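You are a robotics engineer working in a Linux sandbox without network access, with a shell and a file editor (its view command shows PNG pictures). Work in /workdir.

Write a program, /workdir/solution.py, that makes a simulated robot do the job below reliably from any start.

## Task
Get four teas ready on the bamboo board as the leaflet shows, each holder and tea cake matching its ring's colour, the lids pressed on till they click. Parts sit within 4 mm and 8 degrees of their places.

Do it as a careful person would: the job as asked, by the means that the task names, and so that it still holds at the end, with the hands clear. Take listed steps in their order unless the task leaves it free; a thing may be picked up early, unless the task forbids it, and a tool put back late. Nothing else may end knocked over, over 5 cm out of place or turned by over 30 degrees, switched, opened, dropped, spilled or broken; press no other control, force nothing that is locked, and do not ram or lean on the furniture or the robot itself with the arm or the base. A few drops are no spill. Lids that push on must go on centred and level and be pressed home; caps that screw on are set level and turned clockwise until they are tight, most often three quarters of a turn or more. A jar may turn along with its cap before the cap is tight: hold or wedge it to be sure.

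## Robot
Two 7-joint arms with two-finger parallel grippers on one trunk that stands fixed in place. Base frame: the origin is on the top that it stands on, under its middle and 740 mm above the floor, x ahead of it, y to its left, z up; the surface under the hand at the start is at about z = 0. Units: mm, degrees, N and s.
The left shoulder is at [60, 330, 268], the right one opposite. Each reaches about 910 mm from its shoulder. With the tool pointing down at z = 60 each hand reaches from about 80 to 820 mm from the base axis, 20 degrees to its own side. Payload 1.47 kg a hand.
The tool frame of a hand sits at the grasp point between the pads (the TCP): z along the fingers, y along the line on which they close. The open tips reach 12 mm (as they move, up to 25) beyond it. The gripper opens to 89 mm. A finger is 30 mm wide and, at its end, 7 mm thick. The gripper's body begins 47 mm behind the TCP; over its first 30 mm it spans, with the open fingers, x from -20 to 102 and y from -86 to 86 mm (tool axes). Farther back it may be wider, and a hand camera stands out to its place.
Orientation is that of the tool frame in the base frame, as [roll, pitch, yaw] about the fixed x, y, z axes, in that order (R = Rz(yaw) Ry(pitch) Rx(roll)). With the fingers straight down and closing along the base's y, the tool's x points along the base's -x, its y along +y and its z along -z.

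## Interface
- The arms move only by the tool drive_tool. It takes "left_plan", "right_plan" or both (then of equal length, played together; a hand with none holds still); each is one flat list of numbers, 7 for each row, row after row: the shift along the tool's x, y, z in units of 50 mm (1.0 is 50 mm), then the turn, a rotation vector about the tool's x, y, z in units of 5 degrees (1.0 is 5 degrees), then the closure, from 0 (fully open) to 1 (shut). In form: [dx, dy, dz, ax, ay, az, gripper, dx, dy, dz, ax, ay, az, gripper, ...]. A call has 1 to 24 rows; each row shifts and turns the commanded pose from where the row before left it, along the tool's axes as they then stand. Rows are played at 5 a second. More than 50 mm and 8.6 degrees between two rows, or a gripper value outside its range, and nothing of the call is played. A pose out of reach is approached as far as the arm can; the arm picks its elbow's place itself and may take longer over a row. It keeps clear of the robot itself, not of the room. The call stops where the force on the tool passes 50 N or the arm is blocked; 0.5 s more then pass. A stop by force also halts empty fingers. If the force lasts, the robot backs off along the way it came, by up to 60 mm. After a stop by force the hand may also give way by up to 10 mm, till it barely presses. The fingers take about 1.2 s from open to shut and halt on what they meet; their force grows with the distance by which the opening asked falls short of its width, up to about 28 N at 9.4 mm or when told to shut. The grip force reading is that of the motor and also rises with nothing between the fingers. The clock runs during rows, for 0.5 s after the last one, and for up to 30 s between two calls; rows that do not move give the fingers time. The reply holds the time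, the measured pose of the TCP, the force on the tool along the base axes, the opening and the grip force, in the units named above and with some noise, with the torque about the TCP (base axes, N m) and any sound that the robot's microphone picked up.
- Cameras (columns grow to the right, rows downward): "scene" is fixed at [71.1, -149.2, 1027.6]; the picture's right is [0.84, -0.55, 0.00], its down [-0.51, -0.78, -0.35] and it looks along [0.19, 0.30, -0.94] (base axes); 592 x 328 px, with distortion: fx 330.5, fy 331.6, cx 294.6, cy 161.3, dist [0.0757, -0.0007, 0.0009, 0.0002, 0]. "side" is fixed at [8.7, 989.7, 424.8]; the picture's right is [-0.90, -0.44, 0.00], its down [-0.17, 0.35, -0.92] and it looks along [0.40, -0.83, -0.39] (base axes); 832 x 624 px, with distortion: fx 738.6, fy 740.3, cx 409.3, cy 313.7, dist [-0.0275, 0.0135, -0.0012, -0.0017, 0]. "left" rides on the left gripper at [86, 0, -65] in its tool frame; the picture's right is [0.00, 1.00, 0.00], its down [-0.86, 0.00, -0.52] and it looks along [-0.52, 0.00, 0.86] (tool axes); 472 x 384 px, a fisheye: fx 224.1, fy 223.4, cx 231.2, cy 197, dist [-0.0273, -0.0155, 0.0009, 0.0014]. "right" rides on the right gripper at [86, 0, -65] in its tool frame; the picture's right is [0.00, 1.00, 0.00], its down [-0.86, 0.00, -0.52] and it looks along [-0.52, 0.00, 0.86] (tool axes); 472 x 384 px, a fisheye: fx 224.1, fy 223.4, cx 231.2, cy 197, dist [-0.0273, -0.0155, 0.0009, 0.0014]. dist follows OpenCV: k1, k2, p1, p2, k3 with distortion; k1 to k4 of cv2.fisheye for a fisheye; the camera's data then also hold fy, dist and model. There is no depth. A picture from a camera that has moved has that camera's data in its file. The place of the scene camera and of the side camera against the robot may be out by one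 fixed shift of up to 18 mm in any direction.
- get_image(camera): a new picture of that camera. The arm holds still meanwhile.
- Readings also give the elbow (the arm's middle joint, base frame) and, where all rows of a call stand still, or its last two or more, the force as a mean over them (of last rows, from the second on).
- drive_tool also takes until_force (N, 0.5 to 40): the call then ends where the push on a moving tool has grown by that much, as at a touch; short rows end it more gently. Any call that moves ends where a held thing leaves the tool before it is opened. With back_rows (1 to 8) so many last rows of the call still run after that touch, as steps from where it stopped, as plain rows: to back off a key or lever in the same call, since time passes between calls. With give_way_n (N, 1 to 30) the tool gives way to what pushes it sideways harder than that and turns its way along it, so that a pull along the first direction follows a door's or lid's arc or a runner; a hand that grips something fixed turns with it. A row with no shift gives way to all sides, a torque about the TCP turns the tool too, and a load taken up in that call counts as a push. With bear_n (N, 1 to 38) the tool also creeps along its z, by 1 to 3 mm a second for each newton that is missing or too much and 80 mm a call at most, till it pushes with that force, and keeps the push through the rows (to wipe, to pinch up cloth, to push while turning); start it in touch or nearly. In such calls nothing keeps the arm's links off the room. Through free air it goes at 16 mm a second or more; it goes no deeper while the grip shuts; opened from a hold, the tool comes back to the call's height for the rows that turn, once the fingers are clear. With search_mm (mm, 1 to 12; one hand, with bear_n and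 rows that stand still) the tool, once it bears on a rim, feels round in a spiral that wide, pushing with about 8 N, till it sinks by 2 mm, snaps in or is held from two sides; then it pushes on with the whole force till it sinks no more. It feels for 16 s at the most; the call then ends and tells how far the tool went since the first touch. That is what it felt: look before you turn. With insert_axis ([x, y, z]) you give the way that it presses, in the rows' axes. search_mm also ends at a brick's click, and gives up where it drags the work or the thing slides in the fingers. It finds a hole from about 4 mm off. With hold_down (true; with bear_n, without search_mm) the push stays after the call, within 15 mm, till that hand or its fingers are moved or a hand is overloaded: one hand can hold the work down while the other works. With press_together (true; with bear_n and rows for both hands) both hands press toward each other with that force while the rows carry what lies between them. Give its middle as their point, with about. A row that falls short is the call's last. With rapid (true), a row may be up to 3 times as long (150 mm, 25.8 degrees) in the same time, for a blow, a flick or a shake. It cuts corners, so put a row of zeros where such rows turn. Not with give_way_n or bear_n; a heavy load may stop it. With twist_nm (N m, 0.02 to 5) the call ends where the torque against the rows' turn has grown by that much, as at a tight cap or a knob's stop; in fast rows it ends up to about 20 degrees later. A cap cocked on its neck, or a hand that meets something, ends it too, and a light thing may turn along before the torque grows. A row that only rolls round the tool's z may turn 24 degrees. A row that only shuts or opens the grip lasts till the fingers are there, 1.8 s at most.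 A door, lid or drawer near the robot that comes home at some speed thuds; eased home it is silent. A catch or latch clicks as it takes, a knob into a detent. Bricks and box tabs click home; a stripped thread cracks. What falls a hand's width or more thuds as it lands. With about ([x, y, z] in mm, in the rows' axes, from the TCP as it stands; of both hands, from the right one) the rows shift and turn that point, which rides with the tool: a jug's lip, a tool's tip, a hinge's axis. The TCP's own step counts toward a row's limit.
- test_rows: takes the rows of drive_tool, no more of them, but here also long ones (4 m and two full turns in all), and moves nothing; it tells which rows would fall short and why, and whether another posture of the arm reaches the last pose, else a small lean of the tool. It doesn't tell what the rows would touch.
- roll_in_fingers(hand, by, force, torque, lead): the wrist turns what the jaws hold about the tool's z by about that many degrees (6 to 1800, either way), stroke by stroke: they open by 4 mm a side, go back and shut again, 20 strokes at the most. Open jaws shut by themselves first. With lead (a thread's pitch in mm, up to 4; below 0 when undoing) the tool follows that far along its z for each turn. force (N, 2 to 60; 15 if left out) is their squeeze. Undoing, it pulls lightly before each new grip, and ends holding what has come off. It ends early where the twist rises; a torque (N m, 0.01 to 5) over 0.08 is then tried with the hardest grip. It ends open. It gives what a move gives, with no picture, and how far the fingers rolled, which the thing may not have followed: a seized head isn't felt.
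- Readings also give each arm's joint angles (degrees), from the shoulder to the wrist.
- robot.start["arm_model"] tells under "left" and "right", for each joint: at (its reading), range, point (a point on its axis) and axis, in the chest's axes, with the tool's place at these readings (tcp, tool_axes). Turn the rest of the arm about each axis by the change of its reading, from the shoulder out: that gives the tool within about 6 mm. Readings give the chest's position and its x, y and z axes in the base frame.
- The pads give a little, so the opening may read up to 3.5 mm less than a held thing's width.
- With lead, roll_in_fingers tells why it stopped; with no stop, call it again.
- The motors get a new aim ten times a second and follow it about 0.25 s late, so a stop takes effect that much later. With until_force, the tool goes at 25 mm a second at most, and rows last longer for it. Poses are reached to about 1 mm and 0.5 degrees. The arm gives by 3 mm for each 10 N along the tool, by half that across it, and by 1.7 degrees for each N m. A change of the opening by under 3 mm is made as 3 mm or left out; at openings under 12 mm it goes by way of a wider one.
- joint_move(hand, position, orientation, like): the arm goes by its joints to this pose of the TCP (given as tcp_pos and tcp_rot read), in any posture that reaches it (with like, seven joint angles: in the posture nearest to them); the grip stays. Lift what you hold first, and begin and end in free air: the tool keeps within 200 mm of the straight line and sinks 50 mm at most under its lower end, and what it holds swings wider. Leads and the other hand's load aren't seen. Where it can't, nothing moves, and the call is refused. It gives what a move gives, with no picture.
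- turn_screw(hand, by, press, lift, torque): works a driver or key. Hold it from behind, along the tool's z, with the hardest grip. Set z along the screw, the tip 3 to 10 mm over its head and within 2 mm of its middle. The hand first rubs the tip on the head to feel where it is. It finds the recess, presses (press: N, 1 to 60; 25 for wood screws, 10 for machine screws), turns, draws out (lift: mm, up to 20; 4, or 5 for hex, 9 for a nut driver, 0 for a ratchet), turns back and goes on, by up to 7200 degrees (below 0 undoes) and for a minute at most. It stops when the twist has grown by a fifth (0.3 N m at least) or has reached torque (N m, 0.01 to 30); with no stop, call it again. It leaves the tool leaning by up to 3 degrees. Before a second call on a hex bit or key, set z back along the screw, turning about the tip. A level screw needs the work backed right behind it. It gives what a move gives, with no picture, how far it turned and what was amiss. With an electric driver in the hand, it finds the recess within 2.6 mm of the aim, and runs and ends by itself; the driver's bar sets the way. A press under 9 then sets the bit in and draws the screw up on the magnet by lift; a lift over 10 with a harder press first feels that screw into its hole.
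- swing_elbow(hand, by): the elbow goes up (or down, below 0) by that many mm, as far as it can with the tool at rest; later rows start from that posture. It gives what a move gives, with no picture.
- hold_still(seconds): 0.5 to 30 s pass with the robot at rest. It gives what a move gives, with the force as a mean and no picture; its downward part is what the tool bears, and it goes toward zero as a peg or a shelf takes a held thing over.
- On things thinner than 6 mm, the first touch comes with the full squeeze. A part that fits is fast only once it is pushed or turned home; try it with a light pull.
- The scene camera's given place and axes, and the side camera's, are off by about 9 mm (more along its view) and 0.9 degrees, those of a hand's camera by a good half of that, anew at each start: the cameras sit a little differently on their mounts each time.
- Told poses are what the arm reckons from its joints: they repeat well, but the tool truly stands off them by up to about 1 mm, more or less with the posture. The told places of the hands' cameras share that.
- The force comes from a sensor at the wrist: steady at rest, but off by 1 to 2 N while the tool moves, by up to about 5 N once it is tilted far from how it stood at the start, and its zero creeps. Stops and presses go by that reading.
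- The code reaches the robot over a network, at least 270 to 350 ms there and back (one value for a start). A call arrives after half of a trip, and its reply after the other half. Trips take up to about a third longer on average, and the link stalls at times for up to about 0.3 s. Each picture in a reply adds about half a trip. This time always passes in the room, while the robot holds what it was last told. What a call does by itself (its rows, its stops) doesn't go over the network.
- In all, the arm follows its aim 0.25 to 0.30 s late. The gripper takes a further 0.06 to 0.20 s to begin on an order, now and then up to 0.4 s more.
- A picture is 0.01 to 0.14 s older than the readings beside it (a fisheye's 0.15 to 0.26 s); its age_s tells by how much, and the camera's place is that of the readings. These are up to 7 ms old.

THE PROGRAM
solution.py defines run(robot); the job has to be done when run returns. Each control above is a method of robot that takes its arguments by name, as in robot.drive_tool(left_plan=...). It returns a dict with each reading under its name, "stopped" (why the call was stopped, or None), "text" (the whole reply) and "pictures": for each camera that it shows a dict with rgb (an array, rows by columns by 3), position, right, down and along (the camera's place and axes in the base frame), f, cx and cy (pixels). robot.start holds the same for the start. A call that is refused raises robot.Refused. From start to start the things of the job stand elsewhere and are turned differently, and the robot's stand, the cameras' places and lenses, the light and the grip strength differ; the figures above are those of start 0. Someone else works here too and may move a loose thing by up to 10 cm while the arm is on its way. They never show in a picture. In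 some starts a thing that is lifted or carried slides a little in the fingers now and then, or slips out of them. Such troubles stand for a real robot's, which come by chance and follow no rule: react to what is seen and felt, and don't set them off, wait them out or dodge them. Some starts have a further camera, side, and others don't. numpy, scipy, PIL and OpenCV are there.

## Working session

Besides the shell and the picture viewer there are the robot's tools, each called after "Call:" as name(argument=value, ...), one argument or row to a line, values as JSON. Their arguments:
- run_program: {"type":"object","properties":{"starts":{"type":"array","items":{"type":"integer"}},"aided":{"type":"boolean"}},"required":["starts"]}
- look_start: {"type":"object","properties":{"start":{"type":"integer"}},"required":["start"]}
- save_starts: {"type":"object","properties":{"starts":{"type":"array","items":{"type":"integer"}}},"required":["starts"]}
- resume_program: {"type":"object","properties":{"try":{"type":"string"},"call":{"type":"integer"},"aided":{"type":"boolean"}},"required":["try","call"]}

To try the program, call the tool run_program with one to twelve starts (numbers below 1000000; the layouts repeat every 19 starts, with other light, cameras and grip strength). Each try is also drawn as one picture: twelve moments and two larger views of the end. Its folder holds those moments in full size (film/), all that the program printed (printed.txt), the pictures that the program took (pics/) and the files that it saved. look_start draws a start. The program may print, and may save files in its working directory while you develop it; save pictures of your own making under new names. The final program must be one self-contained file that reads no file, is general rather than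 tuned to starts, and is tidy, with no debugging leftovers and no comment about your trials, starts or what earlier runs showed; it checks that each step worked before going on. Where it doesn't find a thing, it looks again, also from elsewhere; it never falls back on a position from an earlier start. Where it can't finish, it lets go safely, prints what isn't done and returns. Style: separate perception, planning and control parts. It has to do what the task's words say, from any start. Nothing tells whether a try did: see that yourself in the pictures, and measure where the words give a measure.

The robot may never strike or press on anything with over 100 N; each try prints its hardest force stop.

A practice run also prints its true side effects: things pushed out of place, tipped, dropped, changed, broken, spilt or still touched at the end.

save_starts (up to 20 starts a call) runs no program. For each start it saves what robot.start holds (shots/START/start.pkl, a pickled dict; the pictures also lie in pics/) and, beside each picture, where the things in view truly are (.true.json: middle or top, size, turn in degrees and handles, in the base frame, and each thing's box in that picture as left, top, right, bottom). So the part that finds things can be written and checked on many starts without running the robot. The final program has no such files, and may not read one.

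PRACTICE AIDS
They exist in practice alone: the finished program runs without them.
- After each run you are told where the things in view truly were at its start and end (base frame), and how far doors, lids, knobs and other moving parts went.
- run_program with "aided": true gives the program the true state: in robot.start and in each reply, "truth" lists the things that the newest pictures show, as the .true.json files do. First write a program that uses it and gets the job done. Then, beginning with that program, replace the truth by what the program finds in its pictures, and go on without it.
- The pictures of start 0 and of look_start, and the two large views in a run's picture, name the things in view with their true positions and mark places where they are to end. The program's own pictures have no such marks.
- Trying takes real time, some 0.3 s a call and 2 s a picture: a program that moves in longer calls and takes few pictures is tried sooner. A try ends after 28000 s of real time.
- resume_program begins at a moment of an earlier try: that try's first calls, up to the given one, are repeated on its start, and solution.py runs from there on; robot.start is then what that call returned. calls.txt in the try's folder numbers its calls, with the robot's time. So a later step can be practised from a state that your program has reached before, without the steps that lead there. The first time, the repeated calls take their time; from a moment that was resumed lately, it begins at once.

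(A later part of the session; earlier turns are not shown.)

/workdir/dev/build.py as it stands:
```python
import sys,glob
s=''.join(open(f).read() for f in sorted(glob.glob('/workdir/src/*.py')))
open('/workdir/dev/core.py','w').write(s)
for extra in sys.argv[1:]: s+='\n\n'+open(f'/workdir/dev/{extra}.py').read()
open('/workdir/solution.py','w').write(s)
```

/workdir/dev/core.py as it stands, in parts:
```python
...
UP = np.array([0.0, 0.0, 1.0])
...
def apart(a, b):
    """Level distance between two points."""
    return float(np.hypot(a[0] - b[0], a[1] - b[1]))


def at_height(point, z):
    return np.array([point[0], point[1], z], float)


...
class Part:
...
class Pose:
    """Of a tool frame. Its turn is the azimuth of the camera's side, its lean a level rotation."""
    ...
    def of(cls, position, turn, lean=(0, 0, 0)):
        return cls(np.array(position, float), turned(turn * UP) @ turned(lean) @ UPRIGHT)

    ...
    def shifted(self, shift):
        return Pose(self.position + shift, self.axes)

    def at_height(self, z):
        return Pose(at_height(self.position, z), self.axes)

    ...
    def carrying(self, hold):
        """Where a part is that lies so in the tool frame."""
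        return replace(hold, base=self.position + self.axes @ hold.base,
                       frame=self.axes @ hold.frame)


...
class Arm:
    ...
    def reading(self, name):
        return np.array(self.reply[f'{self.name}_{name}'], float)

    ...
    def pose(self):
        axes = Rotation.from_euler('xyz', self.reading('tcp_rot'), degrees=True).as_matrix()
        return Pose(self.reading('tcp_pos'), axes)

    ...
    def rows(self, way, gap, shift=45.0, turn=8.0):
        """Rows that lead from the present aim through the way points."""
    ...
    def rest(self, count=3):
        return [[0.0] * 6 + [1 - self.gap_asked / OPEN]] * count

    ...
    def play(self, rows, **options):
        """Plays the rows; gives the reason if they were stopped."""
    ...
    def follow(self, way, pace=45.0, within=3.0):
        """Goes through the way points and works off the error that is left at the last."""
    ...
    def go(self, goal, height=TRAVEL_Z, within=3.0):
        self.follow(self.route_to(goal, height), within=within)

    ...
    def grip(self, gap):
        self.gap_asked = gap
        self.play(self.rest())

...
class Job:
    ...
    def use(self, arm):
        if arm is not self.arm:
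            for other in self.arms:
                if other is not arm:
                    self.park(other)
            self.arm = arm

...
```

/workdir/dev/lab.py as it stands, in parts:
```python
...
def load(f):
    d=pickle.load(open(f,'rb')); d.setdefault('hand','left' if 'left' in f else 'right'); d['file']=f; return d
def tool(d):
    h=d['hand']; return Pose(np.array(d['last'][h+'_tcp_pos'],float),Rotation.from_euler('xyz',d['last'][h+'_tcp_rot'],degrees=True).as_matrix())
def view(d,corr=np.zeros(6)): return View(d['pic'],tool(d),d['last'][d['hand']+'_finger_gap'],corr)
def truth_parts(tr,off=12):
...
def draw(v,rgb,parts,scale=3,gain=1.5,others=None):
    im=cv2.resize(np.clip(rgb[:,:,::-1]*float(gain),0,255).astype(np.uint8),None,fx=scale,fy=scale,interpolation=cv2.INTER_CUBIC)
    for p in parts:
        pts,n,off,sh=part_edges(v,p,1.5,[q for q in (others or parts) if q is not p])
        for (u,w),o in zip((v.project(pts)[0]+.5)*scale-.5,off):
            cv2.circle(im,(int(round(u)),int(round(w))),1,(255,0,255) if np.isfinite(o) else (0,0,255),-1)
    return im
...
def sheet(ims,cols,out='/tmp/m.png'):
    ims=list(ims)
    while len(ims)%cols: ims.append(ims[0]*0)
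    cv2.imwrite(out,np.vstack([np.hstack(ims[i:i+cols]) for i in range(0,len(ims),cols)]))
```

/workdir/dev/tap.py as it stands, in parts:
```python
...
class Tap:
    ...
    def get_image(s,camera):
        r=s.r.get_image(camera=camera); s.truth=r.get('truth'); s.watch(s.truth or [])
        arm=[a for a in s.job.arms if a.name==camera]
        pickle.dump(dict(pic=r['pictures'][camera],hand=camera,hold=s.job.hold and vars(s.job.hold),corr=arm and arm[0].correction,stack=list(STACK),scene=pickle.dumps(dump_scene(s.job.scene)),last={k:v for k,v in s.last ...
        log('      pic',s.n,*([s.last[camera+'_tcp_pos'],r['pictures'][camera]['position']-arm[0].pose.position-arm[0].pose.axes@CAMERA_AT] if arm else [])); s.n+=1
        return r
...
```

```bash
cd /workdir && grep -v "pic \|loose\|board True\|^take\|^carry\|^set_down" runs/014_start2/log.txt | cut -c1-190 | awk '{$1=$1};1' > /tmp/l.txt; grep -n "SETBACK\|approach" /tmp/l.txt | head -40; grep -B14 -m1 "does not stay" /tmp/l.txt | grep -v drive; awk '/approach cup/{f=1} f' /tmp/l.txt | grep -v "plan" | grep -B7 -A3 "SETBACK" | cut -c1-175 | head -70
```

```text
9:approach holder t=92.9
32:approach holder t=150.4
38:SETBACK in approach the holder does not stay where it was seen
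41:approach holder t=225.7
65:approach holder t=298.2
87:approach holder t=359.7
110:approach cup t=411.4
132:approach cup t=456.1
141:SETBACK in check_hold the white cup is not in the hand
142:SETBACK in take the white cup is not in the hand
146:approach cup t=512.3
172:approach cup t=564.0
183:SETBACK in carry the left arm stopped: stopped in row 6 (left hand): the held thing left the tool; the commanded pose is now the measured one
198:approach cup t=614.4
207:SETBACK in take the right arm stopped: stopped in row 3 (right hand): the held thing left the tool; the commanded pose is now the measured one
210:SETBACK in recover the right arm stopped: stopped in row 5 (right hand): the held thing left the tool; the commanded pose is now the measured one
216:self.take(self.approach(self.missing()[0][0]))
hold [-0.3 0. 44.3] blue holder [243.8 -16.5 26.4] turn -90 tilt 0.2 match 0.68 err [0.5 0.6 0.4] tilt 0 dturn 1.2
refit True blue holder [244.3 -16.8 8. ] turn -92 tilt 0.0 match 0.94 err [0.1 0.2 0. ] tilt 0 dturn -0.5
placed blue holder [244.3 -16.8 8. ] turn -92 tilt 0.0 match 0.94 err [0.1 0.2 0. ] tilt 0 dturn -0.5 off ring [ 0.6 -0.9]
approach holder t=150.4
plan left green holder [225.1 353.1 4. ] turn 98 tilt 0.0 match 0.89 err [-0.4 0. -0. ] tilt 0 dturn 0.5 green turn 70 lean 10 -> -118
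plan left red holder [246.8 175.8 18. ] turn 0 tilt 0.0 match 0.87 red turn 0 lean 0 -> -90
plan left green holder [225. 353. 4.] turn 97 tilt 0.0 match 0.88 err [-0.5 -0.1 -0. ] tilt 0 dturn -0.4 green turn 70 lean 10 -> -117
plan left red holder [246.7 175.5 18. ] turn 0 tilt 0.0 match 0.83 red turn 0 lean 0 -> -90
plan left green holder [225. 353. 4.] turn 97 tilt 0.0 match 0.84 err [-0.4 -0.1 -0. ] tilt 0 dturn -0.4 green turn 70 lean 10 -> -117
SETBACK in approach the holder does not stay where it was seen
approach cup t=456.1
drive right 4 [451.3, -335.4, 149.7] F [-0.1, 1.0, -0.5] gap 84.4 0.2 t 467.2
drive right 15 {'until_force': 5} [451.8, -335.3, 74.7] F [0.0, 0.3, -0.3] gap 84.4 0.1 t 471.1
drive right 3 [451.8, -335.2, 74.9] F [-0.3, 0.6, -0.1] gap 84.4 0.1 t 472.6
drive right 3 [451.8, -335.1, 75.2] F [0.3, 0.8, 1.2] gap 59.3 2.7 t 475.4
drive right 5 [451.5, -335.3, 89.7] F [-0.3, 0.4, -0.5] gap 59.3 1.9 t 477.3
drive right 7 [451.6, -335.5, 170.1] F [-0.3, 0.6, -0.1] gap 59.3 2.3 t 479.6
SETBACK in check_hold the white cup is not in the hand
SETBACK in take the white cup is not in the hand
recover t=479.6
drive right 3 [451.6, -335.4, 170.1] F [0.0, 0.7, -0.1] gap 59.3 1.9 t 481.7
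drive right 3 [451.6, -335.4, 170.0] F [0.0, 0.6, 0.3] gap 88.7 0.1 t 484.6 thud
--
drive left 15 {'until_force': 5} [451.3, 414.0, 75.4] F [-0.2, -0.5, 0.8] gap 84.0 0.1 t 578.6
drive left 3 [451.6, 414.2, 76.0] F [-0.5, -0.3, 0.9] gap 84.0 0.0 t 580.2
drive left 3 [451.9, 414.0, 75.5] F [-0.2, -0.2, 0.9] gap 61.2 1.4 t 583.3
drive left 5 [451.3, 413.7, 90.3] F [-0.1, -0.3, 0.4] gap 61.2 1.2 t 585.2
drive left 7 [451.8, 413.9, 172.1] F [-0.1, -0.3, 0.5] gap 61.2 1.2 t 587.5
hold [ 0. -0. 72.] white cup [451.8 413.9 100.1] turn -0 tilt 0.4 match 0.64 err [-0.1 1.2 -1. ] tilt 0
drive left 15 [338.2, 266.9, 171.8] F [0.1, -0.3, 0.2] gap 61.2 1.4 t 590.2 stopped in row 6 (left hand): the held thing left the tool; the commanded pose is now the measured 
SETBACK in carry the left arm stopped: stopped in row 6 (left hand): the held thing left the tool; the commanded pose is now the measured one
recover t=590.2
drive left 3 [338.3, 267.0, 171.7] F [0.3, -0.5, 0.5] gap 61.2 0.9 t 591.7
drive left 11 [237.6, 135.9, 177.0] F [0.0, -0.7, 0.4] gap 61.2 1.5 t 595.4
--
approach cup t=614.4
drive left 3 [330.1, 559.0, 260.5] F [0.1, -0.6, 0.6] gap 84.0 0.0 t 622.6
drive right 4 [450.5, -334.9, 149.5] F [-0.2, 0.6, 0.1] gap 84.0 0.0 t 633.1
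drive right 15 {'until_force': 5} [450.7, -334.7, 74.4] F [-0.5, 0.7, -0.2] gap 84.0 0.0 t 637.0
drive right 3 [450.8, -334.7, 74.6] F [-0.6, 0.7, -0.2] gap 84.0 0.1 t 638.5
drive right 3 [450.9, -334.7, 74.9] F [-0.5, 0.5, 1.0] gap 61.6 1.5 t 641.4
drive right 5 [450.7, -334.7, 89.4] F [-0.4, 0.6, -0.2] gap 67.6 1.3 t 642.6 stopped in row 3 (right hand): the held thing left the tool; the commanded pose is now the measure
SETBACK in take the right arm stopped: stopped in row 3 (right hand): the held thing left the tool; the commanded pose is now the measured one
recover t=642.6
drive right 9 [449.9, -334.7, 153.4] F [-0.3, 0.3, -1.2] gap 64.0 1.7 t 644.3 stopped in row 5 (right hand): the held thing left the tool; the commanded pose is now the measur
SETBACK in recover the right arm stopped: stopped in row 5 (right hand): the held thing left the tool; the commanded pose is now the measured one
Traceback (most recent call last):
File "solution.py", line 1268, in run
self.place_next()
```

```bash
cd /workdir && cat > dev/t15.py <<'E'
from lab import *
# t15 rundir n n n : overlays the program's hold (or truth) on tapped pictures
ims=[]
for n in sys.argv[2:]:
    d=load(glob.glob(f'runs/{sys.argv[1]}/v{int(n):03d}*')[0]); v=view(d,d['corr'])
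    P=[v.tool.carrying(Part(**d['hold']))] if d.get('hold') else [q for q in truth_parts(d['truth'] or []) if apart(q.base,v.tool.position)<30]
    im=draw(v,d['pic']['rgb'],P,2,1.2)[200:760,220:720]; cv2.putText(im,d['file'].split('/')[-1][:-4]+f" gap {d['last'][d['hand']+'_finger_gap']}",(3,14),0,.5,(0,255,255),1); ims.append(im)
sheet(ims,min(4,len(ims)))
E
ls runs/014_start2 | sed -n '45,80p' | tr '\n' ' '; grep -n "pic\|SETBACK" runs/014_start2/log.txt | awk '/pic 4[5-9]|pic 5|pic 6|SETB/{print $2,$3,$4,$5,$6}' | tr '\n' ';'
```

```text
v037_right_take.pkl v038_right_take.pkl v039_right_carry.pkl v040_right_carry.pkl v041_right_check_placed.pkl v042_right_approach.pkl v043_right_take.pkl v044_right_take.pkl v045_right_carry.pkl v046_right_carry.pkl v047_right_check_placed.pkl v048_right_approach.pkl v049_right_take.pkl v050_right_take.pkl v051_right_carry.pkl v052_right_carry.pkl v053_right_check_placed.pkl v054_right_approach.pkl v055_right_take.pkl v056_right_take.pkl v057_right_recover.pkl v058_right_survey.pkl v059_right_survey.pkl v060_left_survey.pkl v061_left_survey.pkl v062_left_approach.pkl v063_left_take.pkl v064_left_take.pkl v065_left_carry.pkl v066_left_carry.pkl v067_left_carry.pkl v068_left_check_placed.pkl v069_left_approach.pkl v070_left_take.pkl v071_left_take.pkl v072_left_recover.pkl pic 5 [320.4, -290.7, 259.6];pic 6 [230.1, -130.8, 220.0];SETBACK in approach the holder;pic 45 [243.2, 92.8, 149.5];pic 46 [243.7, 92.4, 71.6];pic 47 [243.5, 94.4, 149.9];pic 48 [453.1, -187.5, 150.4];pic 49 [451.7, -186.6, 74.9];pic 50 [451.6, -185.6, 170.8];pic 51 [321.0, -47.2, 170.9];pic 52 [346.2, -16.2, 128.4];pic 53 [321.2, -47.6, 149.4];pic 54 [453.2, -336.4, 149.5];pic 55 [451.8, -335.2, 74.9];pic 56 [451.6, -335.5, 170.1];SETBACK in check_hold the white;SETBACK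 in take the white;pic 57 [451.6, -335.4, 170.1];pic 58 [320.0, -290.6, 259.6];pic 59 [229.8, -130.5, 220.3];pic 60 [319.3, 368.8, 259.9];pic 61 [229.5, 208.7, 220.8];pic 62 [451.4, 263.5, 150.7];pic 63 [451.5, 264.8, 75.6];pic 64 [451.1, 265.3, 172.0];pic 65 [315.9, 119.9, 172.2];pic 66 [349.7, 95.2, 131.6];pic 67 [349.9, 94.2, 132.5];pic 68 [316.9, 120.8, 149.9];pic 69 [451.9, 413.8, 150.9];SETBACK in carry the left;SETBACK in take the right;SETBACK in recover the right;
```

```bash
cd /workdir && python3 dev/t15.py 014_start2 49 50 51 52 55 56 71 72
```

```text
(no output)
```

View /tmp/m.png

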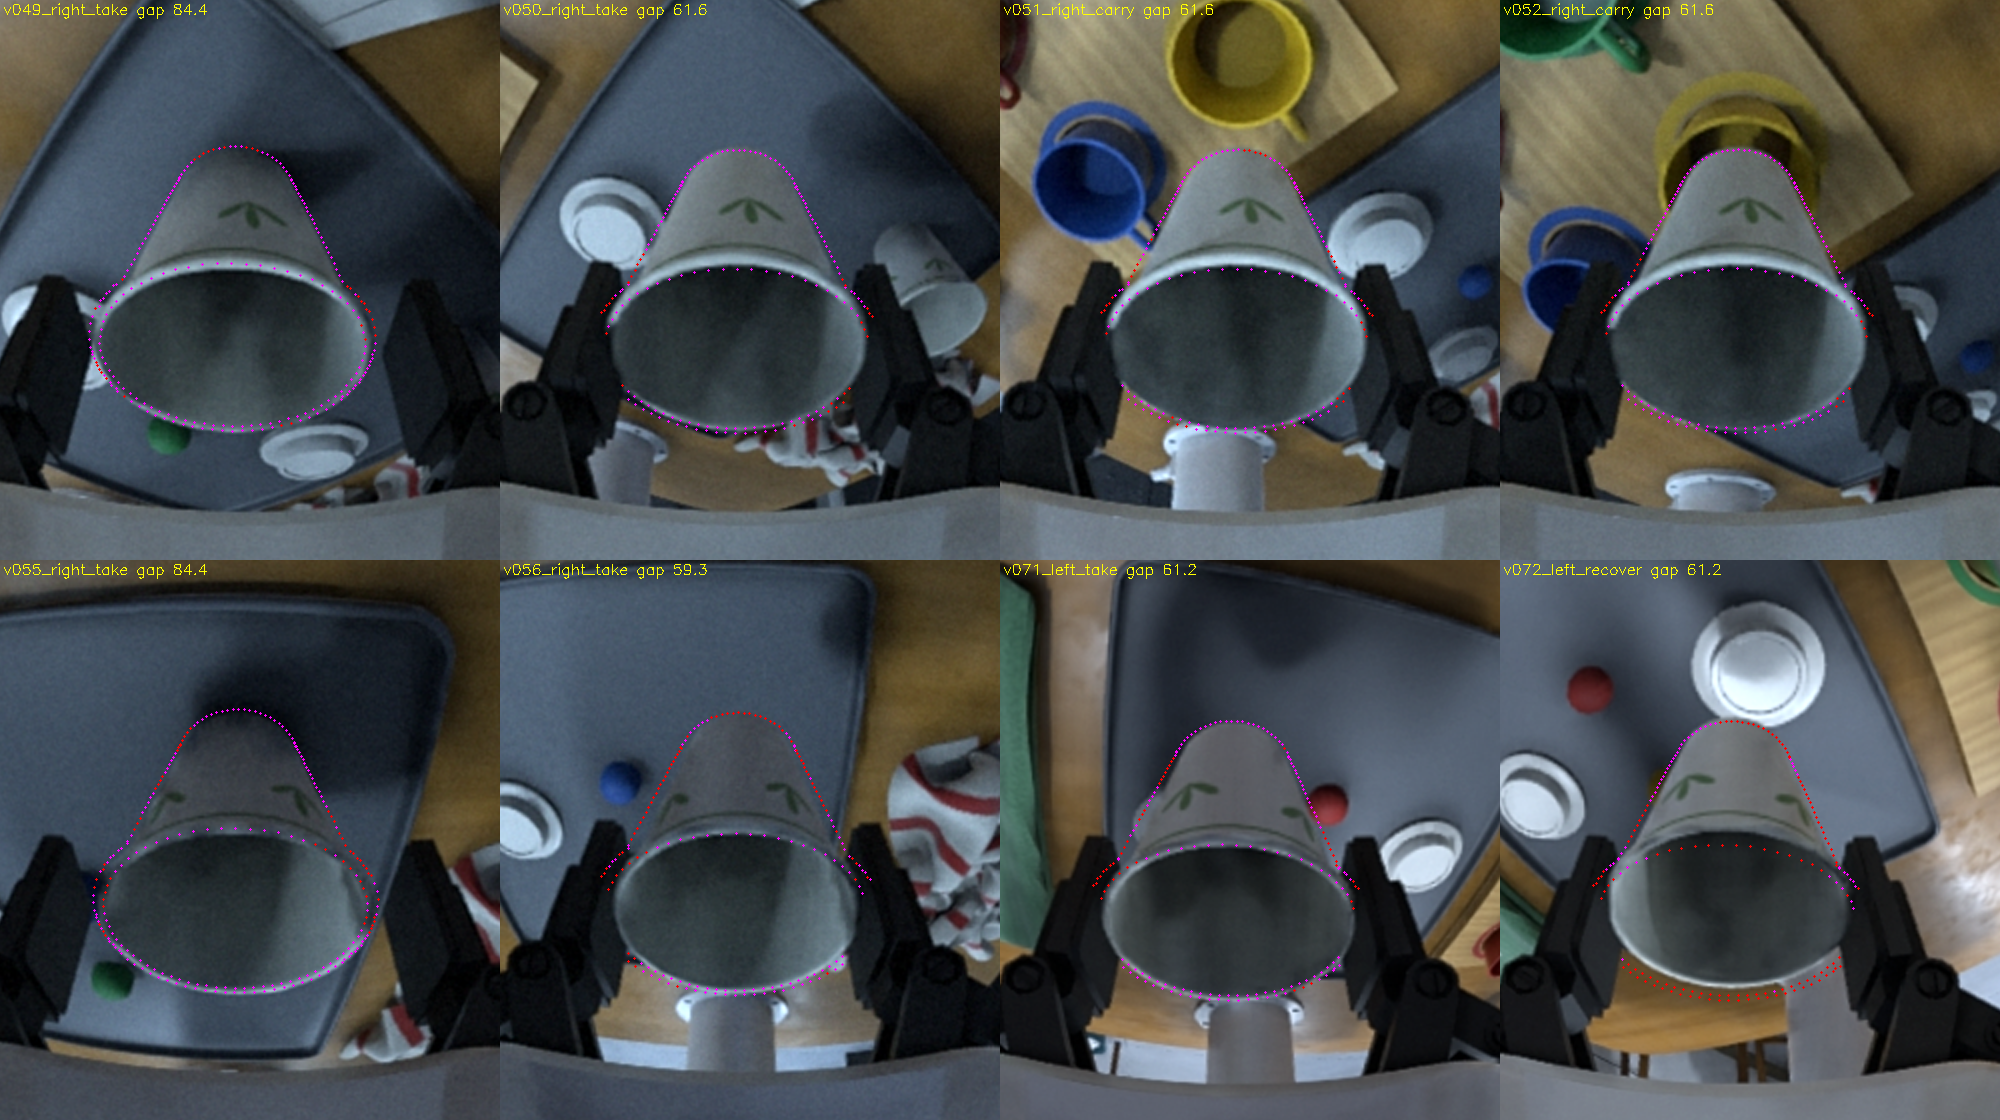

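```bash
cd /workdir && cat > dev/e2.py <<'E'
import pickle
np.set_printoptions(precision=1,suppress=True,linewidth=200)
LOG=open('log.txt','w')
def log(*a): print(*a,file=LOG,flush=True)
def run(robot):
    job=Job(robot); arm=job.arms[0]; job.use(arm)
    def cup(tr,near): return min((t for t in tr if 'guest' in t['name']),key=lambda t:apart(t['centre'],near))
    c=np.array(min((t for t in robot.start['truth'] if 'guest' in t['name']),key=lambda t:abs(t['centre'][1]+170))['centre'],float)
    n=0
    for asked,over in ((65,21),(63,21),(61,21),(58,21),(55,21),(50,21),(65,12),(61,12),(58,12),(55,12),(61,21),(58,21),(55,21),(45,21)):
        g=Pose.of((c[0],c[1],76+20.4-over),0)
        arm.gap_asked=84; arm.go(g.at_height(150)); t=cup(robot.get_image(camera='right')['truth'],c); c=np.array(t['centre'],float)
        if t['tilt']>10: log('tipped'); break
        g=Pose.of((c[0],c[1],76+20.4-over),0)
        arm.follow([g.at_height(150),g],pace=20,within=1.2); arm.grip(asked)
        def st(tag):
            t=cup(arm.reply['truth'],arm.pose.position)
            log('  ',tag,'gap',arm.gap,arm.reading('finger_force'),'rel',np.array(t['centre'])-arm.pose.position,'tilt',t['tilt'],'yaw',t['yaw'],arm.reply['time'],(arm.reply['stopped'] or '')[:60],arm.reply.get('heard') or '')
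        log('asked',asked,'over',over); st('grip')
        for tag,goal,pace in (('lift',g.shifted(15*UP),8),('up',g.shifted(40*UP),25),('out',g.shifted((-100,0,40)),45),('back',g.shifted(40*UP),45),('out',g.shifted((-100,0,40)),45),('back',g.shifted(40*UP),45)):
            for _ in range(4):
                if not arm.play(arm.rows([goal],asked,pace)+arm.rest(1)): arm.aim=goal; st(tag); break
                st(tag)
        r=robot.get_image(camera='right'); pickle.dump(dict(pic=r['pictures']['right'],hand='right',corr=np.zeros(6),last={k:v for k,v in arm.reply.items() if k not in('pictures','truth')},truth=r['truth']),open(f'v{n:03d}_right.pkl','wb')); n+=1
        low=cup(r['truth'],arm.pose.position)['foot_top_z'][0]
        arm.follow([arm.aim.shifted((4.5-low)*UP)] ,pace=8) if low>6 else 0; arm.grip(84); arm.follow([g.at_height(150)])
E
python3 dev/build.py e2
```

```text
(no output)
```

Call:
run_program(
  starts=[2,0],
  aided=true,
)

```text
start 2: the program crashed; ended at 263 s after 155 calls; force stops 0; side effects: tea cup yellow is still touched; picture: runs/015_start2/film.png
truly, at the start (base frame, mm): bamboo cup board middle [295.0, 40.0, 9.0], turned -90.0 degrees; blue cup holder middle [107.0, 144.0, 21.0], turned 136.0 degrees; white guest cup middle [452.0, 415.0, 41.0], turned -130.0 degrees; blue tea cake middle [380.0, -260.0, 14.0], turned 0.0 degrees; green cup holder middle [224.0, 365.0, 25.0], turned 97.0 degrees; white guest cup middle [452.0, 265.0, 41.0], turned -50.0 degrees; green tea cake middle [300.0, -260.0, 14.0], turned 0.0 degrees; yellow cup holder middle [231.0, -180.0, 25.0], turned 75.0 degrees; white guest cup middle [452.0, -185.0, 41.0], turned -130.0 degrees; yellow tea cake middle [300.0, 340.0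, 14.0], turned 0.0 degrees; red cup holder middle [231.0, -340.0, 25.0], turned -75.0 degrees; white guest cup middle [452.0, -335.0, 41.0], turned -50.0 degrees; red tea cake middle [380.0, 340.0, 14.0], turned 0.0 degrees; white cup lid middle [340.0, 428.0, 13.0], turned 0.0 degrees; white cup lid middle [340.0, 252.0, 13.0], turned 0.0 degrees; white cup lid middle [340.0, -172.0, 13.0], turned 0.0 degrees
truly, at the end (base frame, mm): bamboo cup board middle [295.0, 40.0, 9.0], turned -90.0 degrees; blue cup holder middle [107.0, 144.0, 21.0], turned 136.0 degrees; white guest cup middle [452.0, 415.0, 41.0], turned -130.0 degrees; blue tea cake middle [380.0, -260.0, 14.0], turned 0.0 degrees; green cup holder middle [224.0, 365.0, 25.0], turned 97.0 degrees; white guest cup middle [452.0, 265.0, 41.0], turned -50.0 degrees; green tea cake middle [300.0, -260.0, 14.0], turned 0.0 degrees; yellow cup holder middle [231.0, -180.0, 25.0], turned 75.0 degrees; white guest cup middle [451.0, -183.0, 41.0], turned -135.0 degrees; yellow tea cake middle [300.0, 340.0, 14.0], turned 0.0 degrees; red cup holder middle [231.0, -340.0, 25.0], turned -75.0 degrees; white guest cup middle [452.0, -335.0, 41.0], turned -50.0 degrees; red tea cake middle [380.0, 340.0, 14.0], turned 0.0 degrees; white cup lid middle [340.0, 428.0, 13.0], turned 0.0 degrees; white cup lid middle [340.0, 252.0, 13.0], turned 0.0 degrees; white cup lid middle [340.0, -172.0, 13.0], turned 0.0 degrees
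Traceback (most recent call last):
  File "solution.py", line 1307, in run
    arm.follow([arm.aim.shifted((4.5-low)*UP)] ,pace=8) if low>6 else 0; arm.grip(84); arm.follow([g.at_height(150)])
    ~~~~~~~~~~^^^^^^^^^^^^^^^^^^^^^^^^^^^^^^^^^^^^^^^^^
  File "solution.py", line 978, in follow
    raise Setback(f'the {self.name} arm stopped: {stopped}')
<run_path>.Setback: the right arm stopped: stopped in row 7 (right hand): the held thing left the tool; the commanded pose is now the measured one

start 0: the program ran to its end; ended at 312 s after 198 calls; force stops 0; side effects: tea cup red broken; picture: runs/015_start0/film.png
truly, at the start (base frame, mm): bamboo cup board middle [259.0, 141.0, 9.0], turned -89.0 degrees; blue cup holder middle [143.0, 529.0, 21.0], turned 36.0 degrees; white guest cup middle [452.0, 515.0, 41.0], turned -130.0 degrees; blue tea cake middle [380.0, -160.0, 14.0], turned 0.0 degrees; green cup holder middle [187.0, 348.0, 25.0], turned -149.0 degrees; white guest cup middle [452.0, 365.0, 41.0], turned -50.0 degrees; green tea cake middle [300.0, -160.0, 14.0], turned 0.0 degrees; yellow cup holder middle [231.0, -80.0, 25.0], turned 75.0 degrees; white guest cup middle [452.0, -85.0, 41.0], turned -130.0 degrees; yellow tea cake middle [300.0, 440.0, 14.0], turned 0.0 degrees; red cup holder middle [231.0, -240.0, 25.0], turned -75.0 degrees; white guest cup middle [452.0, -235.0, 41.0], turned -50.0 degrees; red tea cake middle [380.0, 440.0, 14.0], turned 0.0 degrees; white cup lid middle [340.0, 528.0, 13.0], turned 0.0 degrees; white cup lid middle [340.0, 352.0, 13.0], turned 0.0 degrees; white cup lid middle [340.0, -72.0, 13.0], turned 0.0 degrees
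truly, at the end (base frame, mm): bamboo cup board middle [259.0, 141.0, 9.0], turned -89.0 degrees; blue cup holder middle [143.0, 529.0, 21.0], turned 36.0 degrees; white guest cup middle [452.0, 515.0, 41.0], turned -130.0 degrees; blue tea cake middle [380.0, -160.0, 14.0], turned 0.0 degrees; green cup holder middle [187.0, 348.0, 25.0], turned -149.0 degrees; white guest cup middle [452.0, 365.0, 41.0], turned -50.0 degrees; green tea cake middle [300.0, -160.0, 14.0], turned 0.0 degrees; yellow cup holder middle [231.0, -80.0, 25.0], turned 75.0 degrees; white guest cup middle [452.0, -85.0, 41.0], turned -130.0 degrees; yellow tea cake middle [300.0, 440.0, 14.0], turned 0.0 degrees; red cup holder middle [231.0, -240.0, 25.0], turned -75.0 degrees; white guest cup middle [454.0, -239.0, 41.0], turned -45.0 degrees; red tea cake middle [380.0, 440.0, 14.0], turned 0.0 degrees; white cup lid middle [340.0, 528.0, 13.0], turned 0.0 degrees; white cup lid middle [340.0, 352.0, 13.0], turned 0.0 degrees; white cup lid middle [340.0, -72.0, 13.0], turned 0.0 degrees
```

```bash
cd /workdir; for s in 2 0; do echo == $s; awk '{$1=$1};1' runs/015_start$s/log.txt | sed 's/stopped in row \([0-9]*\).*/LEFT(r\1)/; s/\. / /g; s/\.\]/]/' | awk '/^asked/{print; prev=""; next} {k=$3" "$6$7$8$9; if(k!=prev|| /LEFT/) print "  "$0; prev=k}' | cut -c1-100; done
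```

```text
== 2
asked 65 over 21
  grip gap 65.2 1.1 rel [ 0.2 0.3 -34.6] tilt 0 yaw -131.0 22.2 LEFT(r3)
  lift gap 64.8 1.1 rel [ 0.8 1 -34.5] tilt 0 yaw -131.0 23.7
  up gap 65.2 0.9 rel [ 0.7 0.4 -34.1] tilt 0 yaw -131.0 25.0
  out gap 65.2 0.5 rel [ 1 0.1 -34.8] tilt 0 yaw -131.0 26.6
  back gap 64.8 0.6 rel [ 0.8 0.6 -34.3] tilt 0 yaw -131.0 28.3
  out gap 64.8 0.8 rel [ 0.9 1.1 -34.3] tilt 0 yaw -131.0 30.0
  back gap 65.2 0.7 rel [ 0.7 0.2 -34.7] tilt 0 yaw -131.0 31.7
asked 63 over 21
  grip gap 63.3 0.7 rel [ -0.3 1 -35.3] tilt 0 yaw -132.0 45.3
  lift gap 63.3 0.6 rel [ 0.1 0.9 -35.5] tilt 0 yaw -132.0 46.8
  up gap 63.3 0.5 rel [ 0.2 0.4 -34.6] tilt 0 yaw -132.0 48.1
  out gap 63.3 0.9 rel [ -0.2 0.3 -34.7] tilt 0 yaw -132.0 49.8
  back gap 63.3 1.1 rel [ -0.6 -0.1 -34.1] tilt 0 yaw -132.0 51.5
  out gap 63.3 0.6 rel [ -0.4 0 -34.3] tilt 0 yaw -132.0 53.2
  back gap 63.3 1.0 rel [ -0.5 0.1 -34.5] tilt 0 yaw -132.0 54.9
asked 61 over 21
  grip gap 59.3 2.1 rel [ 0 0 -34.9] tilt 0 yaw -135.0 68.2
  lift gap 59.3 2.3 rel [ 0.2 0.8 -34.3] tilt 0 yaw -135.0 69.7
  up gap 59.3 2.1 rel [ 0.1 0.7 -35 ] tilt 0 yaw -135.0 71.0
  out gap 59.3 1.6 rel [ -0.3 0.3 -34.8] tilt 0 yaw -135.0 72.6
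  back gap 59.3 1.3 rel [ -0.4 0.5 -34.4] tilt 0 yaw -135.0 74.3
  out gap 59.3 1.7 rel [ -0.3 0.1 -34.6] tilt 0 yaw -135.0 76.0
  back gap 59.3 2.0 rel [ -0.4 0.5 -34.4] tilt 0 yaw -135.0 77.7
asked 58 over 21
  grip gap 62.3 10.7 rel [ -0.5 0.4 -34.8] tilt 0 yaw -135.0 91.6 LEFT(r3)
  lift gap 58.7 2.1 rel [ 0.1 0.5 -35.7] tilt 0 yaw -135.0 93.1
  up gap 58.7 2.2 rel [ 0 0.4 -35.3] tilt 0 yaw -135.0 94.4
  out gap 58.7 1.8 rel [ -0.3 0.5 -34.9] tilt 0 yaw -135.0 96.1
  back gap 58.7 1.8 rel [ -0.4 0.8 -35.5] tilt 0 yaw -135.0 97.8
  out gap 58.7 1.6 rel [ -0.9 0.3 -34.9] tilt 0 yaw -135.0 99.5
  back gap 58.7 2.4 rel [ -0.6 0.6 -35.7] tilt 0 yaw -135.0 101.2
asked 55 over 21
  grip gap 56.0 4.4 rel [ -0.4 0.1 -36.1] tilt 0 yaw -135.0 115.0
  lift gap 56.0 3.8 rel [ -0.3 -0.1 -36.3] tilt 0 yaw -135.0 116.4
  up gap 56.0 3.8 rel [ -0.8 0.2 -36.5] tilt 0 yaw -135.0 117.7
  out gap 56.0 3.6 rel [ -1.2 0.3 -35.3] tilt 0 yaw -135.0 119.4
  back gap 56.0 4.1 rel [ -1.2 0.4 -35.6] tilt 0 yaw -135.0 121.2
  out gap 56.0 3.0 rel [ -0.9 0.4 -35.8] tilt 0 yaw -135.0 122.9
  back gap 56.0 3.9 rel [ -0.7 0.9 -35.8] tilt 0 yaw -135.0 124.6
asked 50 over 21
  grip gap 51.7 5.6 rel [ 0.5 0 -37.1] tilt 0 yaw -135.0 138.5
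  lift gap 51.7 5.4 rel [ 0.2 0.2 -37.2] tilt 0 yaw -135.0 140.0
  up gap 51.7 5.5 rel [ 0.2 0 -36.4] tilt 0 yaw -135.0 141.3
  out gap 51.7 5.4 rel [ 0.1 0 -36.5] tilt 0 yaw -135.0 143.0
  back gap 51.7 6.3 rel [ 0.5 0.4 -36.6] tilt 0 yaw -135.0 144.8
  out gap 51.7 5.6 rel [ 0 -0.1 -36.7] tilt 0 yaw -135.0 146.4
  back gap 51.7 5.7 rel [ 0.5 0.3 -37.3] tilt 0 yaw -135.0 148.1
asked 65 over 12
  grip gap 64.4 0.0 rel [ 0.4 0 -43.9] tilt 0 yaw -135.0 161.3
  lift gap 64.4 0.0 rel [ 0.2 -0.1 -58.9] tilt 0 yaw -135.0 162.8
  up gap 64.4 0.1 rel [ -0.3 -0.3 -83.8] tilt 0 yaw -135.0 164.1
  out gap 64.4 0.1 rel [ 99.7 0.3 -83.5] tilt 0 yaw -135.0 165.8
  back gap 64.4 0.1 rel [ -0.6 0.8 -83.3] tilt 0 yaw -135.0 167.4
  out gap 64.4 0.0 rel [ 99.5 0.6 -83.4] tilt 0 yaw -135.0 169.1
  back gap 64.4 0.0 rel [ -0.6 0.6 -83.1] tilt 0 yaw -135.0 170.8
asked 61 over 12
  grip gap 61.2 1.9 rel [ -0.2 0.2 -43.9] tilt 0 yaw -135.0 181.2
  lift gap 61.2 1.7 rel [ 0 0 -44.8] tilt 0 yaw -135.0 182.7
  up gap 61.2 1.5 rel [ -0.3 0.1 -45.8] tilt 0 yaw -135.0 183.7 LEFT(r1)
  up gap 61.2 1.0 rel [ 0.1 0.3 -47.1] tilt 0 yaw -135.0 185.0
  out gap 61.2 0.5 rel [ -0.7 0.1 -47.7] tilt 0 yaw -135.0 186.7
  back gap 61.2 1.4 rel [ -0.3 0.6 -49.2] tilt 0 yaw -135.0 188.4
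  out gap 61.2 1.5 rel [ 0.1 0.4 -50.4] tilt 0 yaw -135.0 190.1
  back gap 61.2 1.4 rel [ -0.4 0.4 -52.3] tilt 0 yaw -135.0 191.7
asked 58 over 12
  grip gap 58.3 2.2 rel [ 0.3 0.3 -43.6] tilt 0 yaw -135.0 205.2
  lift gap 58.0 1.8 rel [ 0 1.1 -44.1] tilt 0 yaw -135.0 206.7
  up gap 58.0 1.5 rel [ 0.1 0.2 -43.6] tilt 0 yaw -135.0 207.9
  out gap 58.0 1.5 rel [ 0.2 0.4 -43.5] tilt 0 yaw -135.0 209.6
  back gap 58.0 1.7 rel [ 0 0.5 -43.8] tilt 0 yaw -135.0 211.3
  out gap 58.0 1.4 rel [ 0.3 0.3 -43.9] tilt 0 yaw -135.0 212.9
  back gap 58.0 1.4 rel [ -0.1 0.8 -43.1] tilt 0 yaw -135.0 214.6
asked 55 over 12
  grip gap 56.4 2.6 rel [ -0.1 0.3 -44.1] tilt 0 yaw -135.0 227.7
  lift gap 56.0 2.8 rel [ 0.4 0.3 -43.9] tilt 0 yaw -135.0 229.2
  up gap 56.0 2.6 rel [ 0.2 0.3 -43.5] tilt 0 yaw -135.0 230.5
  out gap 56.0 2.9 rel [ -0.1 0.5 -44.1] tilt 0 yaw -135.0 232.2
  back gap 56.0 3.0 rel [ -0.1 0.4 -44 ] tilt 0 yaw -135.0 233.9
  out gap 56.0 2.6 rel [ 0.2 0.4 -43.7] tilt 0 yaw -135.0 235.6
  back gap 56.0 2.4 rel [ -0.2 0.3 -43.6] tilt 0 yaw -135.0 237.2
asked 61 over 21
  grip gap 61.6 1.5 rel [ -0.2 0.3 -34.6] tilt 0 yaw -135.0 250.6
  lift gap 61.2 1.4 rel [ -0.6 0.5 -35.2] tilt 0 yaw -135.0 252.1
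  up gap 61.6 1.6 rel [ 0.2 0.4 -37.6] tilt 0 yaw -135.0 253.3
  out gap 61.6 1.2 rel [ -0.1 0.1 -38.9] tilt 0 yaw -135.0 255.0
  back gap 61.6 1.4 rel [ -0.4 0.2 -41.2] tilt 0 yaw -135.0 256.7
  out gap 61.6 0.7 rel [ -0.4 0.3 -42.9] tilt 0 yaw -135.0 258.4
  back gap 61.2 1.2 rel [ 0.1 0.3 -45.4] tilt 0 yaw -135.0 260.2
== 0
asked 65 over 21
  grip gap 65.1 0.0 rel [ 0.8 -0.1 -34.8] tilt 0 yaw -50.0 15.4
  lift gap 65.1 0.1 rel [ 1 -0.8 -34.7] tilt 0 yaw -50.0 16.8
  up gap 65.1 0.9 rel [ 1.1 -1 -34.6] tilt 0 yaw -50.0 18.0
  out gap 65.1 0.7 rel [ 1.1 -0.7 -34.6] tilt 0 yaw -50.0 19.6
  back gap 65.1 0.2 rel [ 0.6 -0.5 -34.5] tilt 0 yaw -50.0 21.2
  out gap 65.1 0.3 rel [ 1.1 -0.8 -34.5] tilt 0 yaw -50.0 22.8
  back gap 65.1 0.8 rel [ 0.9 -0.4 -35.1] tilt 0 yaw -50.0 24.4
asked 63 over 21
  grip gap 63.6 0.7 rel [ 0.2 -0.1 -35.4] tilt 0 yaw -48.0 36.9
  lift gap 64.9 5.6 rel [ 0.1 -0.3 -44.9] tilt 0 yaw -47.0 37.9 LEFT(r2)
  lift gap 63.1 0.8 rel [ 0.4 -0.2 -46.3] tilt 0 yaw -47.0 39.1
  up gap 63.1 0.7 rel [ 1 -0.7 -46.4] tilt 0 yaw -47.0 40.3
  out gap 63.1 0.7 rel [ 0.4 0 -46.5] tilt 0 yaw -47.0 41.9
  back gap 63.1 0.1 rel [ 0.7 -0.2 -46.1] tilt 0 yaw -47.0 43.5
  out gap 63.1 0.8 rel [ 0.8 -0.7 -46.3] tilt 0 yaw -47.0 45.1
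  back gap 63.1 0.6 rel [ 0.9 -0.2 -45.6] tilt 0 yaw -47.0 46.7
asked 61 over 21
  grip gap 61.2 1.2 rel [ 0.7 0 -34.3] tilt 0 yaw -45.0 58.8
  lift gap 61.6 1.0 rel [ 0.6 -0.1 -34.6] tilt 0 yaw -45.0 60.2
  up gap 61.6 1.3 rel [ 1.1 -0.1 -34.1] tilt 0 yaw -45.0 61.4
  out gap 61.6 1.2 rel [ 1.2 -0.8 -34.6] tilt 0 yaw -45.0 63.0
  back gap 61.6 0.9 rel [ 0.9 -0.5 -34.3] tilt 0 yaw -45.0 64.7
  out gap 61.6 1.1 rel [ 1.3 0.2 -34.9] tilt 0 yaw -45.0 66.3
  back gap 61.6 1.8 rel [ 0.3 -0.9 -34.5] tilt 0 yaw -45.0 68.0
asked 58 over 21
  grip gap 59.2 2.4 rel [ 0.5 -0.1 -35.4] tilt 0 yaw -45.0 80.7
  lift gap 59.2 2.2 rel [ 1 0.3 -35.6] tilt 0 yaw -45.0 82.1
  up gap 59.2 1.8 rel [ 1.5 -0.9 -35.5] tilt 0 yaw -45.0 83.4
  out gap 59.2 2.1 rel [ 0.9 -0.7 -35.6] tilt 0 yaw -45.0 85.0
  back gap 59.2 2.1 rel [ 0.8 -0.1 -35.5] tilt 0 yaw -45.0 86.6
  out gap 59.2 2.2 rel [ 1.1 0.1 -35 ] tilt 0 yaw -45.0 88.2
  back gap 59.2 2.2 rel [ 0.6 -0.8 -35.2] tilt 0 yaw -45.0 89.8
asked 55 over 21
  grip gap 56.3 4.0 rel [ 0.3 0.3 -36.2] tilt 0 yaw -45.0 102.7
  lift gap 56.3 3.0 rel [ 0.9 -0.7 -35.8] tilt 0 yaw -45.0 104.1
  up gap 56.3 3.6 rel [ 0.2 -0.7 -35.9] tilt 0 yaw -45.0 105.3
  out gap 56.3 3.1 rel [ 0.3 -0.4 -35.9] tilt 0 yaw -45.0 106.9
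  back gap 56.3 3.7 rel [ 0.9 0.2 -36.6] tilt 0 yaw -45.0 108.5
  out gap 56.3 3.1 rel [ 0.5 -0.7 -36.3] tilt 0 yaw -45.0 110.2
  back gap 56.3 3.3 rel [ 0.8 -0.6 -36.4] tilt 0 yaw -45.0 111.8
asked 50 over 21
  grip gap 52.8 6.4 rel [ 1 0.1 -36.8] tilt 0 yaw -45.0 124.8
  lift gap 52.4 6.3 rel [ 0.7 -0.7 -36.9] tilt 0 yaw -45.0 126.2
  up gap 52.4 5.3 rel [ 0.7 -0.9 -37.1] tilt 0 yaw -45.0 127.4
  out gap 52.4 5.7 rel [ 1.2 -0.7 -36.6] tilt 0 yaw -45.0 129.0
  back gap 52.4 5.4 rel [ 0.4 -0.4 -37.1] tilt 0 yaw -45.0 130.6
  out gap 52.4 6.4 rel [ 0.5 -0.1 -36.4] tilt 0 yaw -45.0 132.2
  back gap 52.4 5.7 rel [ 0.7 -0.6 -36.5] tilt 0 yaw -45.0 133.8
asked 65 over 12
  grip gap 65.1 0.1 rel [ 0.9 0.2 -44.3] tilt 0 yaw -45.0 146.5
  lift gap 65.1 0.1 rel [ 0.5 2.1 -59.2] tilt 0 yaw -45.0 147.9
  up gap 65.1 0.0 rel [ 0.6 2 -84.3] tilt 0 yaw -45.0 149.1
  out gap 65.1 0.1 rel [100.5 2.7 -82.8] tilt 0 yaw -45.0 150.7
  back gap 65.1 0.1 rel [ -0.1 2.1 -83.6] tilt 0 yaw -45.0 152.3
  out gap 65.1 0.1 rel [100.6 2.2 -82.9] tilt 0 yaw -45.0 154.1
  back gap 65.1 0.1 rel [ -0.1 2.3 -83.4] tilt 0 yaw -45.0 155.7
asked 61 over 12
  grip gap 62.0 1.5 rel [ 1.5 -0.1 -43 ] tilt 0 yaw -45.0 166.7 LEFT(r3)
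  lift gap 61.2 0.0 rel [ 0.4 -0.1 -58.5] tilt 0 yaw -45.0 168.0 LEFT(r3)
  lift gap 61.2 0.0 rel [ 0.3 -0.1 -58.4] tilt 0 yaw -45.0 169.2
  up gap 61.2 0.0 rel [ -0.7 -0.2 -83 ] tilt 0 yaw -45.0 170.5
  out gap 61.2 0.0 rel [100.2 -0.5 -83.1] tilt 0 yaw -45.0 172.1
  back gap 61.2 0.1 rel [ -0.4 0.3 -83.2] tilt 0 yaw -45.0 173.7
  out gap 61.2 0.1 rel [100.2 0.3 -82.9] tilt 0 yaw -45.0 175.5
  back gap 61.2 0.0 rel [ -0.2 -0.1 -83.4] tilt 0 yaw -45.0 177.1
asked 58 over 12
  grip gap 58.7 1.5 rel [ -0.6 -0.9 -43.8] tilt 0 yaw -45.0 187.4
  lift gap 58.7 1.9 rel [ 0 0 -43.6] tilt 0 yaw -45.0 188.8
  up gap 58.7 1.1 rel [ -0.5 -0.7 -43.8] tilt 0 yaw -45.0 190.0
  out gap 58.7 1.1 rel [ 0 -0.3 -43.9] tilt 0 yaw -45.0 191.6
  back gap 58.7 1.4 rel [ -0.2 -0.7 -44 ] tilt 0 yaw -45.0 193.2
  out gap 58.7 1.4 rel [ -0.3 0.1 -44.1] tilt 0 yaw -45.0 194.8
  back gap 58.7 1.8 rel [ -0.1 -0.5 -43.1] tilt 0 yaw -45.0 196.4
asked 55 over 12
  grip gap 56.1 3.5 rel [ 0 -0.7 -44.1] tilt 0 yaw -45.0 209.4
  lift gap 56.1 3.2 rel [ 0 -0.7 -43.9] tilt 0 yaw -45.0 210.8
  up gap 56.1 3.0 rel [ 0.5 -0.7 -43.8] tilt 0 yaw -45.0 212.0
  out gap 56.1 3.2 rel [ -0.1 -0.1 -43.8] tilt 0 yaw -45.0 213.6
  back gap 56.1 3.0 rel [ -0.3 -0.2 -43.7] tilt 0 yaw -45.0 215.2
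  out gap 56.1 3.1 rel [ 0 -0.4 -44.2] tilt 0 yaw -45.0 216.8
  back gap 56.1 3.0 rel [ 0.4 -0.8 -44.6] tilt 0 yaw -45.0 218.4
asked 61 over 21
  grip gap 61.2 1.7 rel [ 0.1 0 -34.7] tilt 0 yaw -45.0 230.9
  lift gap 61.6 1.6 rel [ 0 0 -35.7] tilt 0 yaw -45.0 232.3
  up gap 61.6 1.2 rel [ 0.4 0.1 -35.2] tilt 0 yaw -45.0 233.5
  out gap 61.2 0.8 rel [ 0.9 0.1 -37 ] tilt 0 yaw -45.0 235.1
  back gap 61.6 1.4 rel [ 0.3 -0.1 -37.6] tilt 0 yaw -45.0 236.7
  out gap 61.2 1.4 rel [ 0.9 -0.8 -38.5] tilt 0 yaw -45.0 238.3
  back gap 61.2 0.8 rel [ 0.6 0.1 -38.9] tilt 0 yaw -45.0 239.9
asked 58 over 21
  grip gap 59.2 2.1 rel [ 0.2 -0.2 -35.1] tilt 0 yaw -45.0 252.7
  lift gap 58.7 2.0 rel [ 0.2 -0.5 -34.3] tilt 0 yaw -45.0 254.0
  up gap 59.2 0.1 rel [ 0.2 -1.2 -74.4] tilt 0 yaw -45.0 255.8 LEFT(r2)
  up gap 59.2 0.1 rel [ 0.2 -1.2 -74.3] tilt 0 yaw -45.0 257.0
  out gap 59.2 0.0 rel [ 99.8 -0.6 -74.3] tilt 0 yaw -45.0 258.6
  back gap 59.2 0.0 rel [ -0.2 -0.4 -73.7] tilt 0 yaw -45.0 260.2
  out gap 59.2 0.1 rel [ 99.7 -0.7 -74.4] tilt 0 yaw -45.0 261.8
  back gap 59.2 0.0 rel [ -0.8 -0.9 -74.2] tilt 0 yaw -45.0 263.4
asked 55 over 21
  grip gap 56.3 2.9 rel [ -0.7 0 -35.9] tilt 0 yaw -45.0 273.7
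  lift gap 56.3 2.8 rel [ -0.4 -0.8 -35.6] tilt 0 yaw -45.0 275.1
  up gap 56.3 3.0 rel [ -0.7 -0.7 -35.8] tilt 0 yaw -45.0 276.3
  out gap 56.3 3.4 rel [ -0.4 -0.7 -36.3] tilt 0 yaw -45.0 277.9
  back gap 56.3 2.5 rel [ -1 -0.3 -35.5] tilt 0 yaw -45.0 279.5
  out gap 56.3 2.6 rel [ -0.8 -0.2 -35.8] tilt 0 yaw -45.0 281.1
  back gap 56.3 3.0 rel [ -0.5 0 -35.3] tilt 0 yaw -45.0 282.7
asked 45 over 21
  grip gap 48.4 8.9 rel [ -0.4 0 -37 ] tilt 0 yaw -45.0 295.8 crack
  lift gap 48.0 6.7 rel [ -0.3 -0.9 -37 ] tilt 0 yaw -45.0 297.2
  up gap 48.0 7.6 rel [ 0 -1 -36.9] tilt 0 yaw -45.0 298.4
  out gap 48.0 7.5 rel [ 0 -1.1 -37.8] tilt 0 yaw -45.0 300.1
  back gap 48.0 7.3 rel [ -0.4 -0.4 -36.6] tilt 0 yaw -45.0 301.7
  out gap 48.0 7.4 rel [ -0.4 -0.7 -37 ] tilt 0 yaw -45.0 303.3
  back gap 48.0 7.3 rel [ 0 -0.8 -37.3] tilt 0 yaw -45.0 304.9
```

```bash
cd /workdir
ls runs/014_start0 | sed -n '24,45p' | tr '\n' ' '; ls runs/014_start9 | tail -24 | tr '\n' ' '; cat > dev/t15.py <<'E'
from lab import *
# t15 rundir:n ... : overlays the program's hold (or truth) on tapped pictures
ims=[]
for a in sys.argv[1:]:
    if ':' in a: r,a=a.split(':')
    d=load(glob.glob(f'runs/{r}/v{int(a):03d}*')[0]); v=view(d,d['corr'])
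    P=[v.tool.carrying(Part(**d['hold']))] if d.get('hold') else [q for q in truth_parts(d['truth'] or []) if apart(q.base,v.tool.position)<30]
    im=draw(v,d['pic']['rgb'],P,2,1.2)[200:760,220:720]; cv2.putText(im,d['file'].split('/')[-1][:-4]+f" gap {d['last'][d['hand']+'_finger_gap']}",(3,14),0,.5,(0,255,255),1); ims.append(im)
sheet(ims,min(4,len(ims)))
E
```

```text
v016_left_carry.pkl v017_left_carry.pkl v018_left_check_placed.pkl v019_left_approach.pkl v020_left_take.pkl v021_right_survey.pkl v022_right_survey.pkl v023_left_survey.pkl v024_left_survey.pkl v025_left_approach.pkl v026_left_take.pkl v027_right_survey.pkl v028_right_survey.pkl v029_left_survey.pkl v030_left_survey.pkl v031_left_approach.pkl v032_left_take.pkl v033_left_take.pkl v034_left_carry.pkl v035_left_recover.pkl v036_right_survey.pkl v037_right_survey.pkl v092_right_survey.pkl v093_right_survey.pkl v094_left_survey.pkl v095_left_survey.pkl v096_left_approach.pkl v097_left_take.pkl v098_left_take.pkl v099_left_carry.pkl v100_left_check_placed.pkl v101_left_approach.pkl v102_left_take.pkl v103_left_take.pkl v104_left_carry.pkl v105_left_check_placed.pkl v106_right_approach.pkl v107_right_take.pkl v108_right_take.pkl v109_right_carry.pkl v110_right_check_placed.pkl v111_right_approach.pkl v112_right_take.pkl v113_right_take.pkl v114_right_carry.pkl v115_right_check_placed.pkl 
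```

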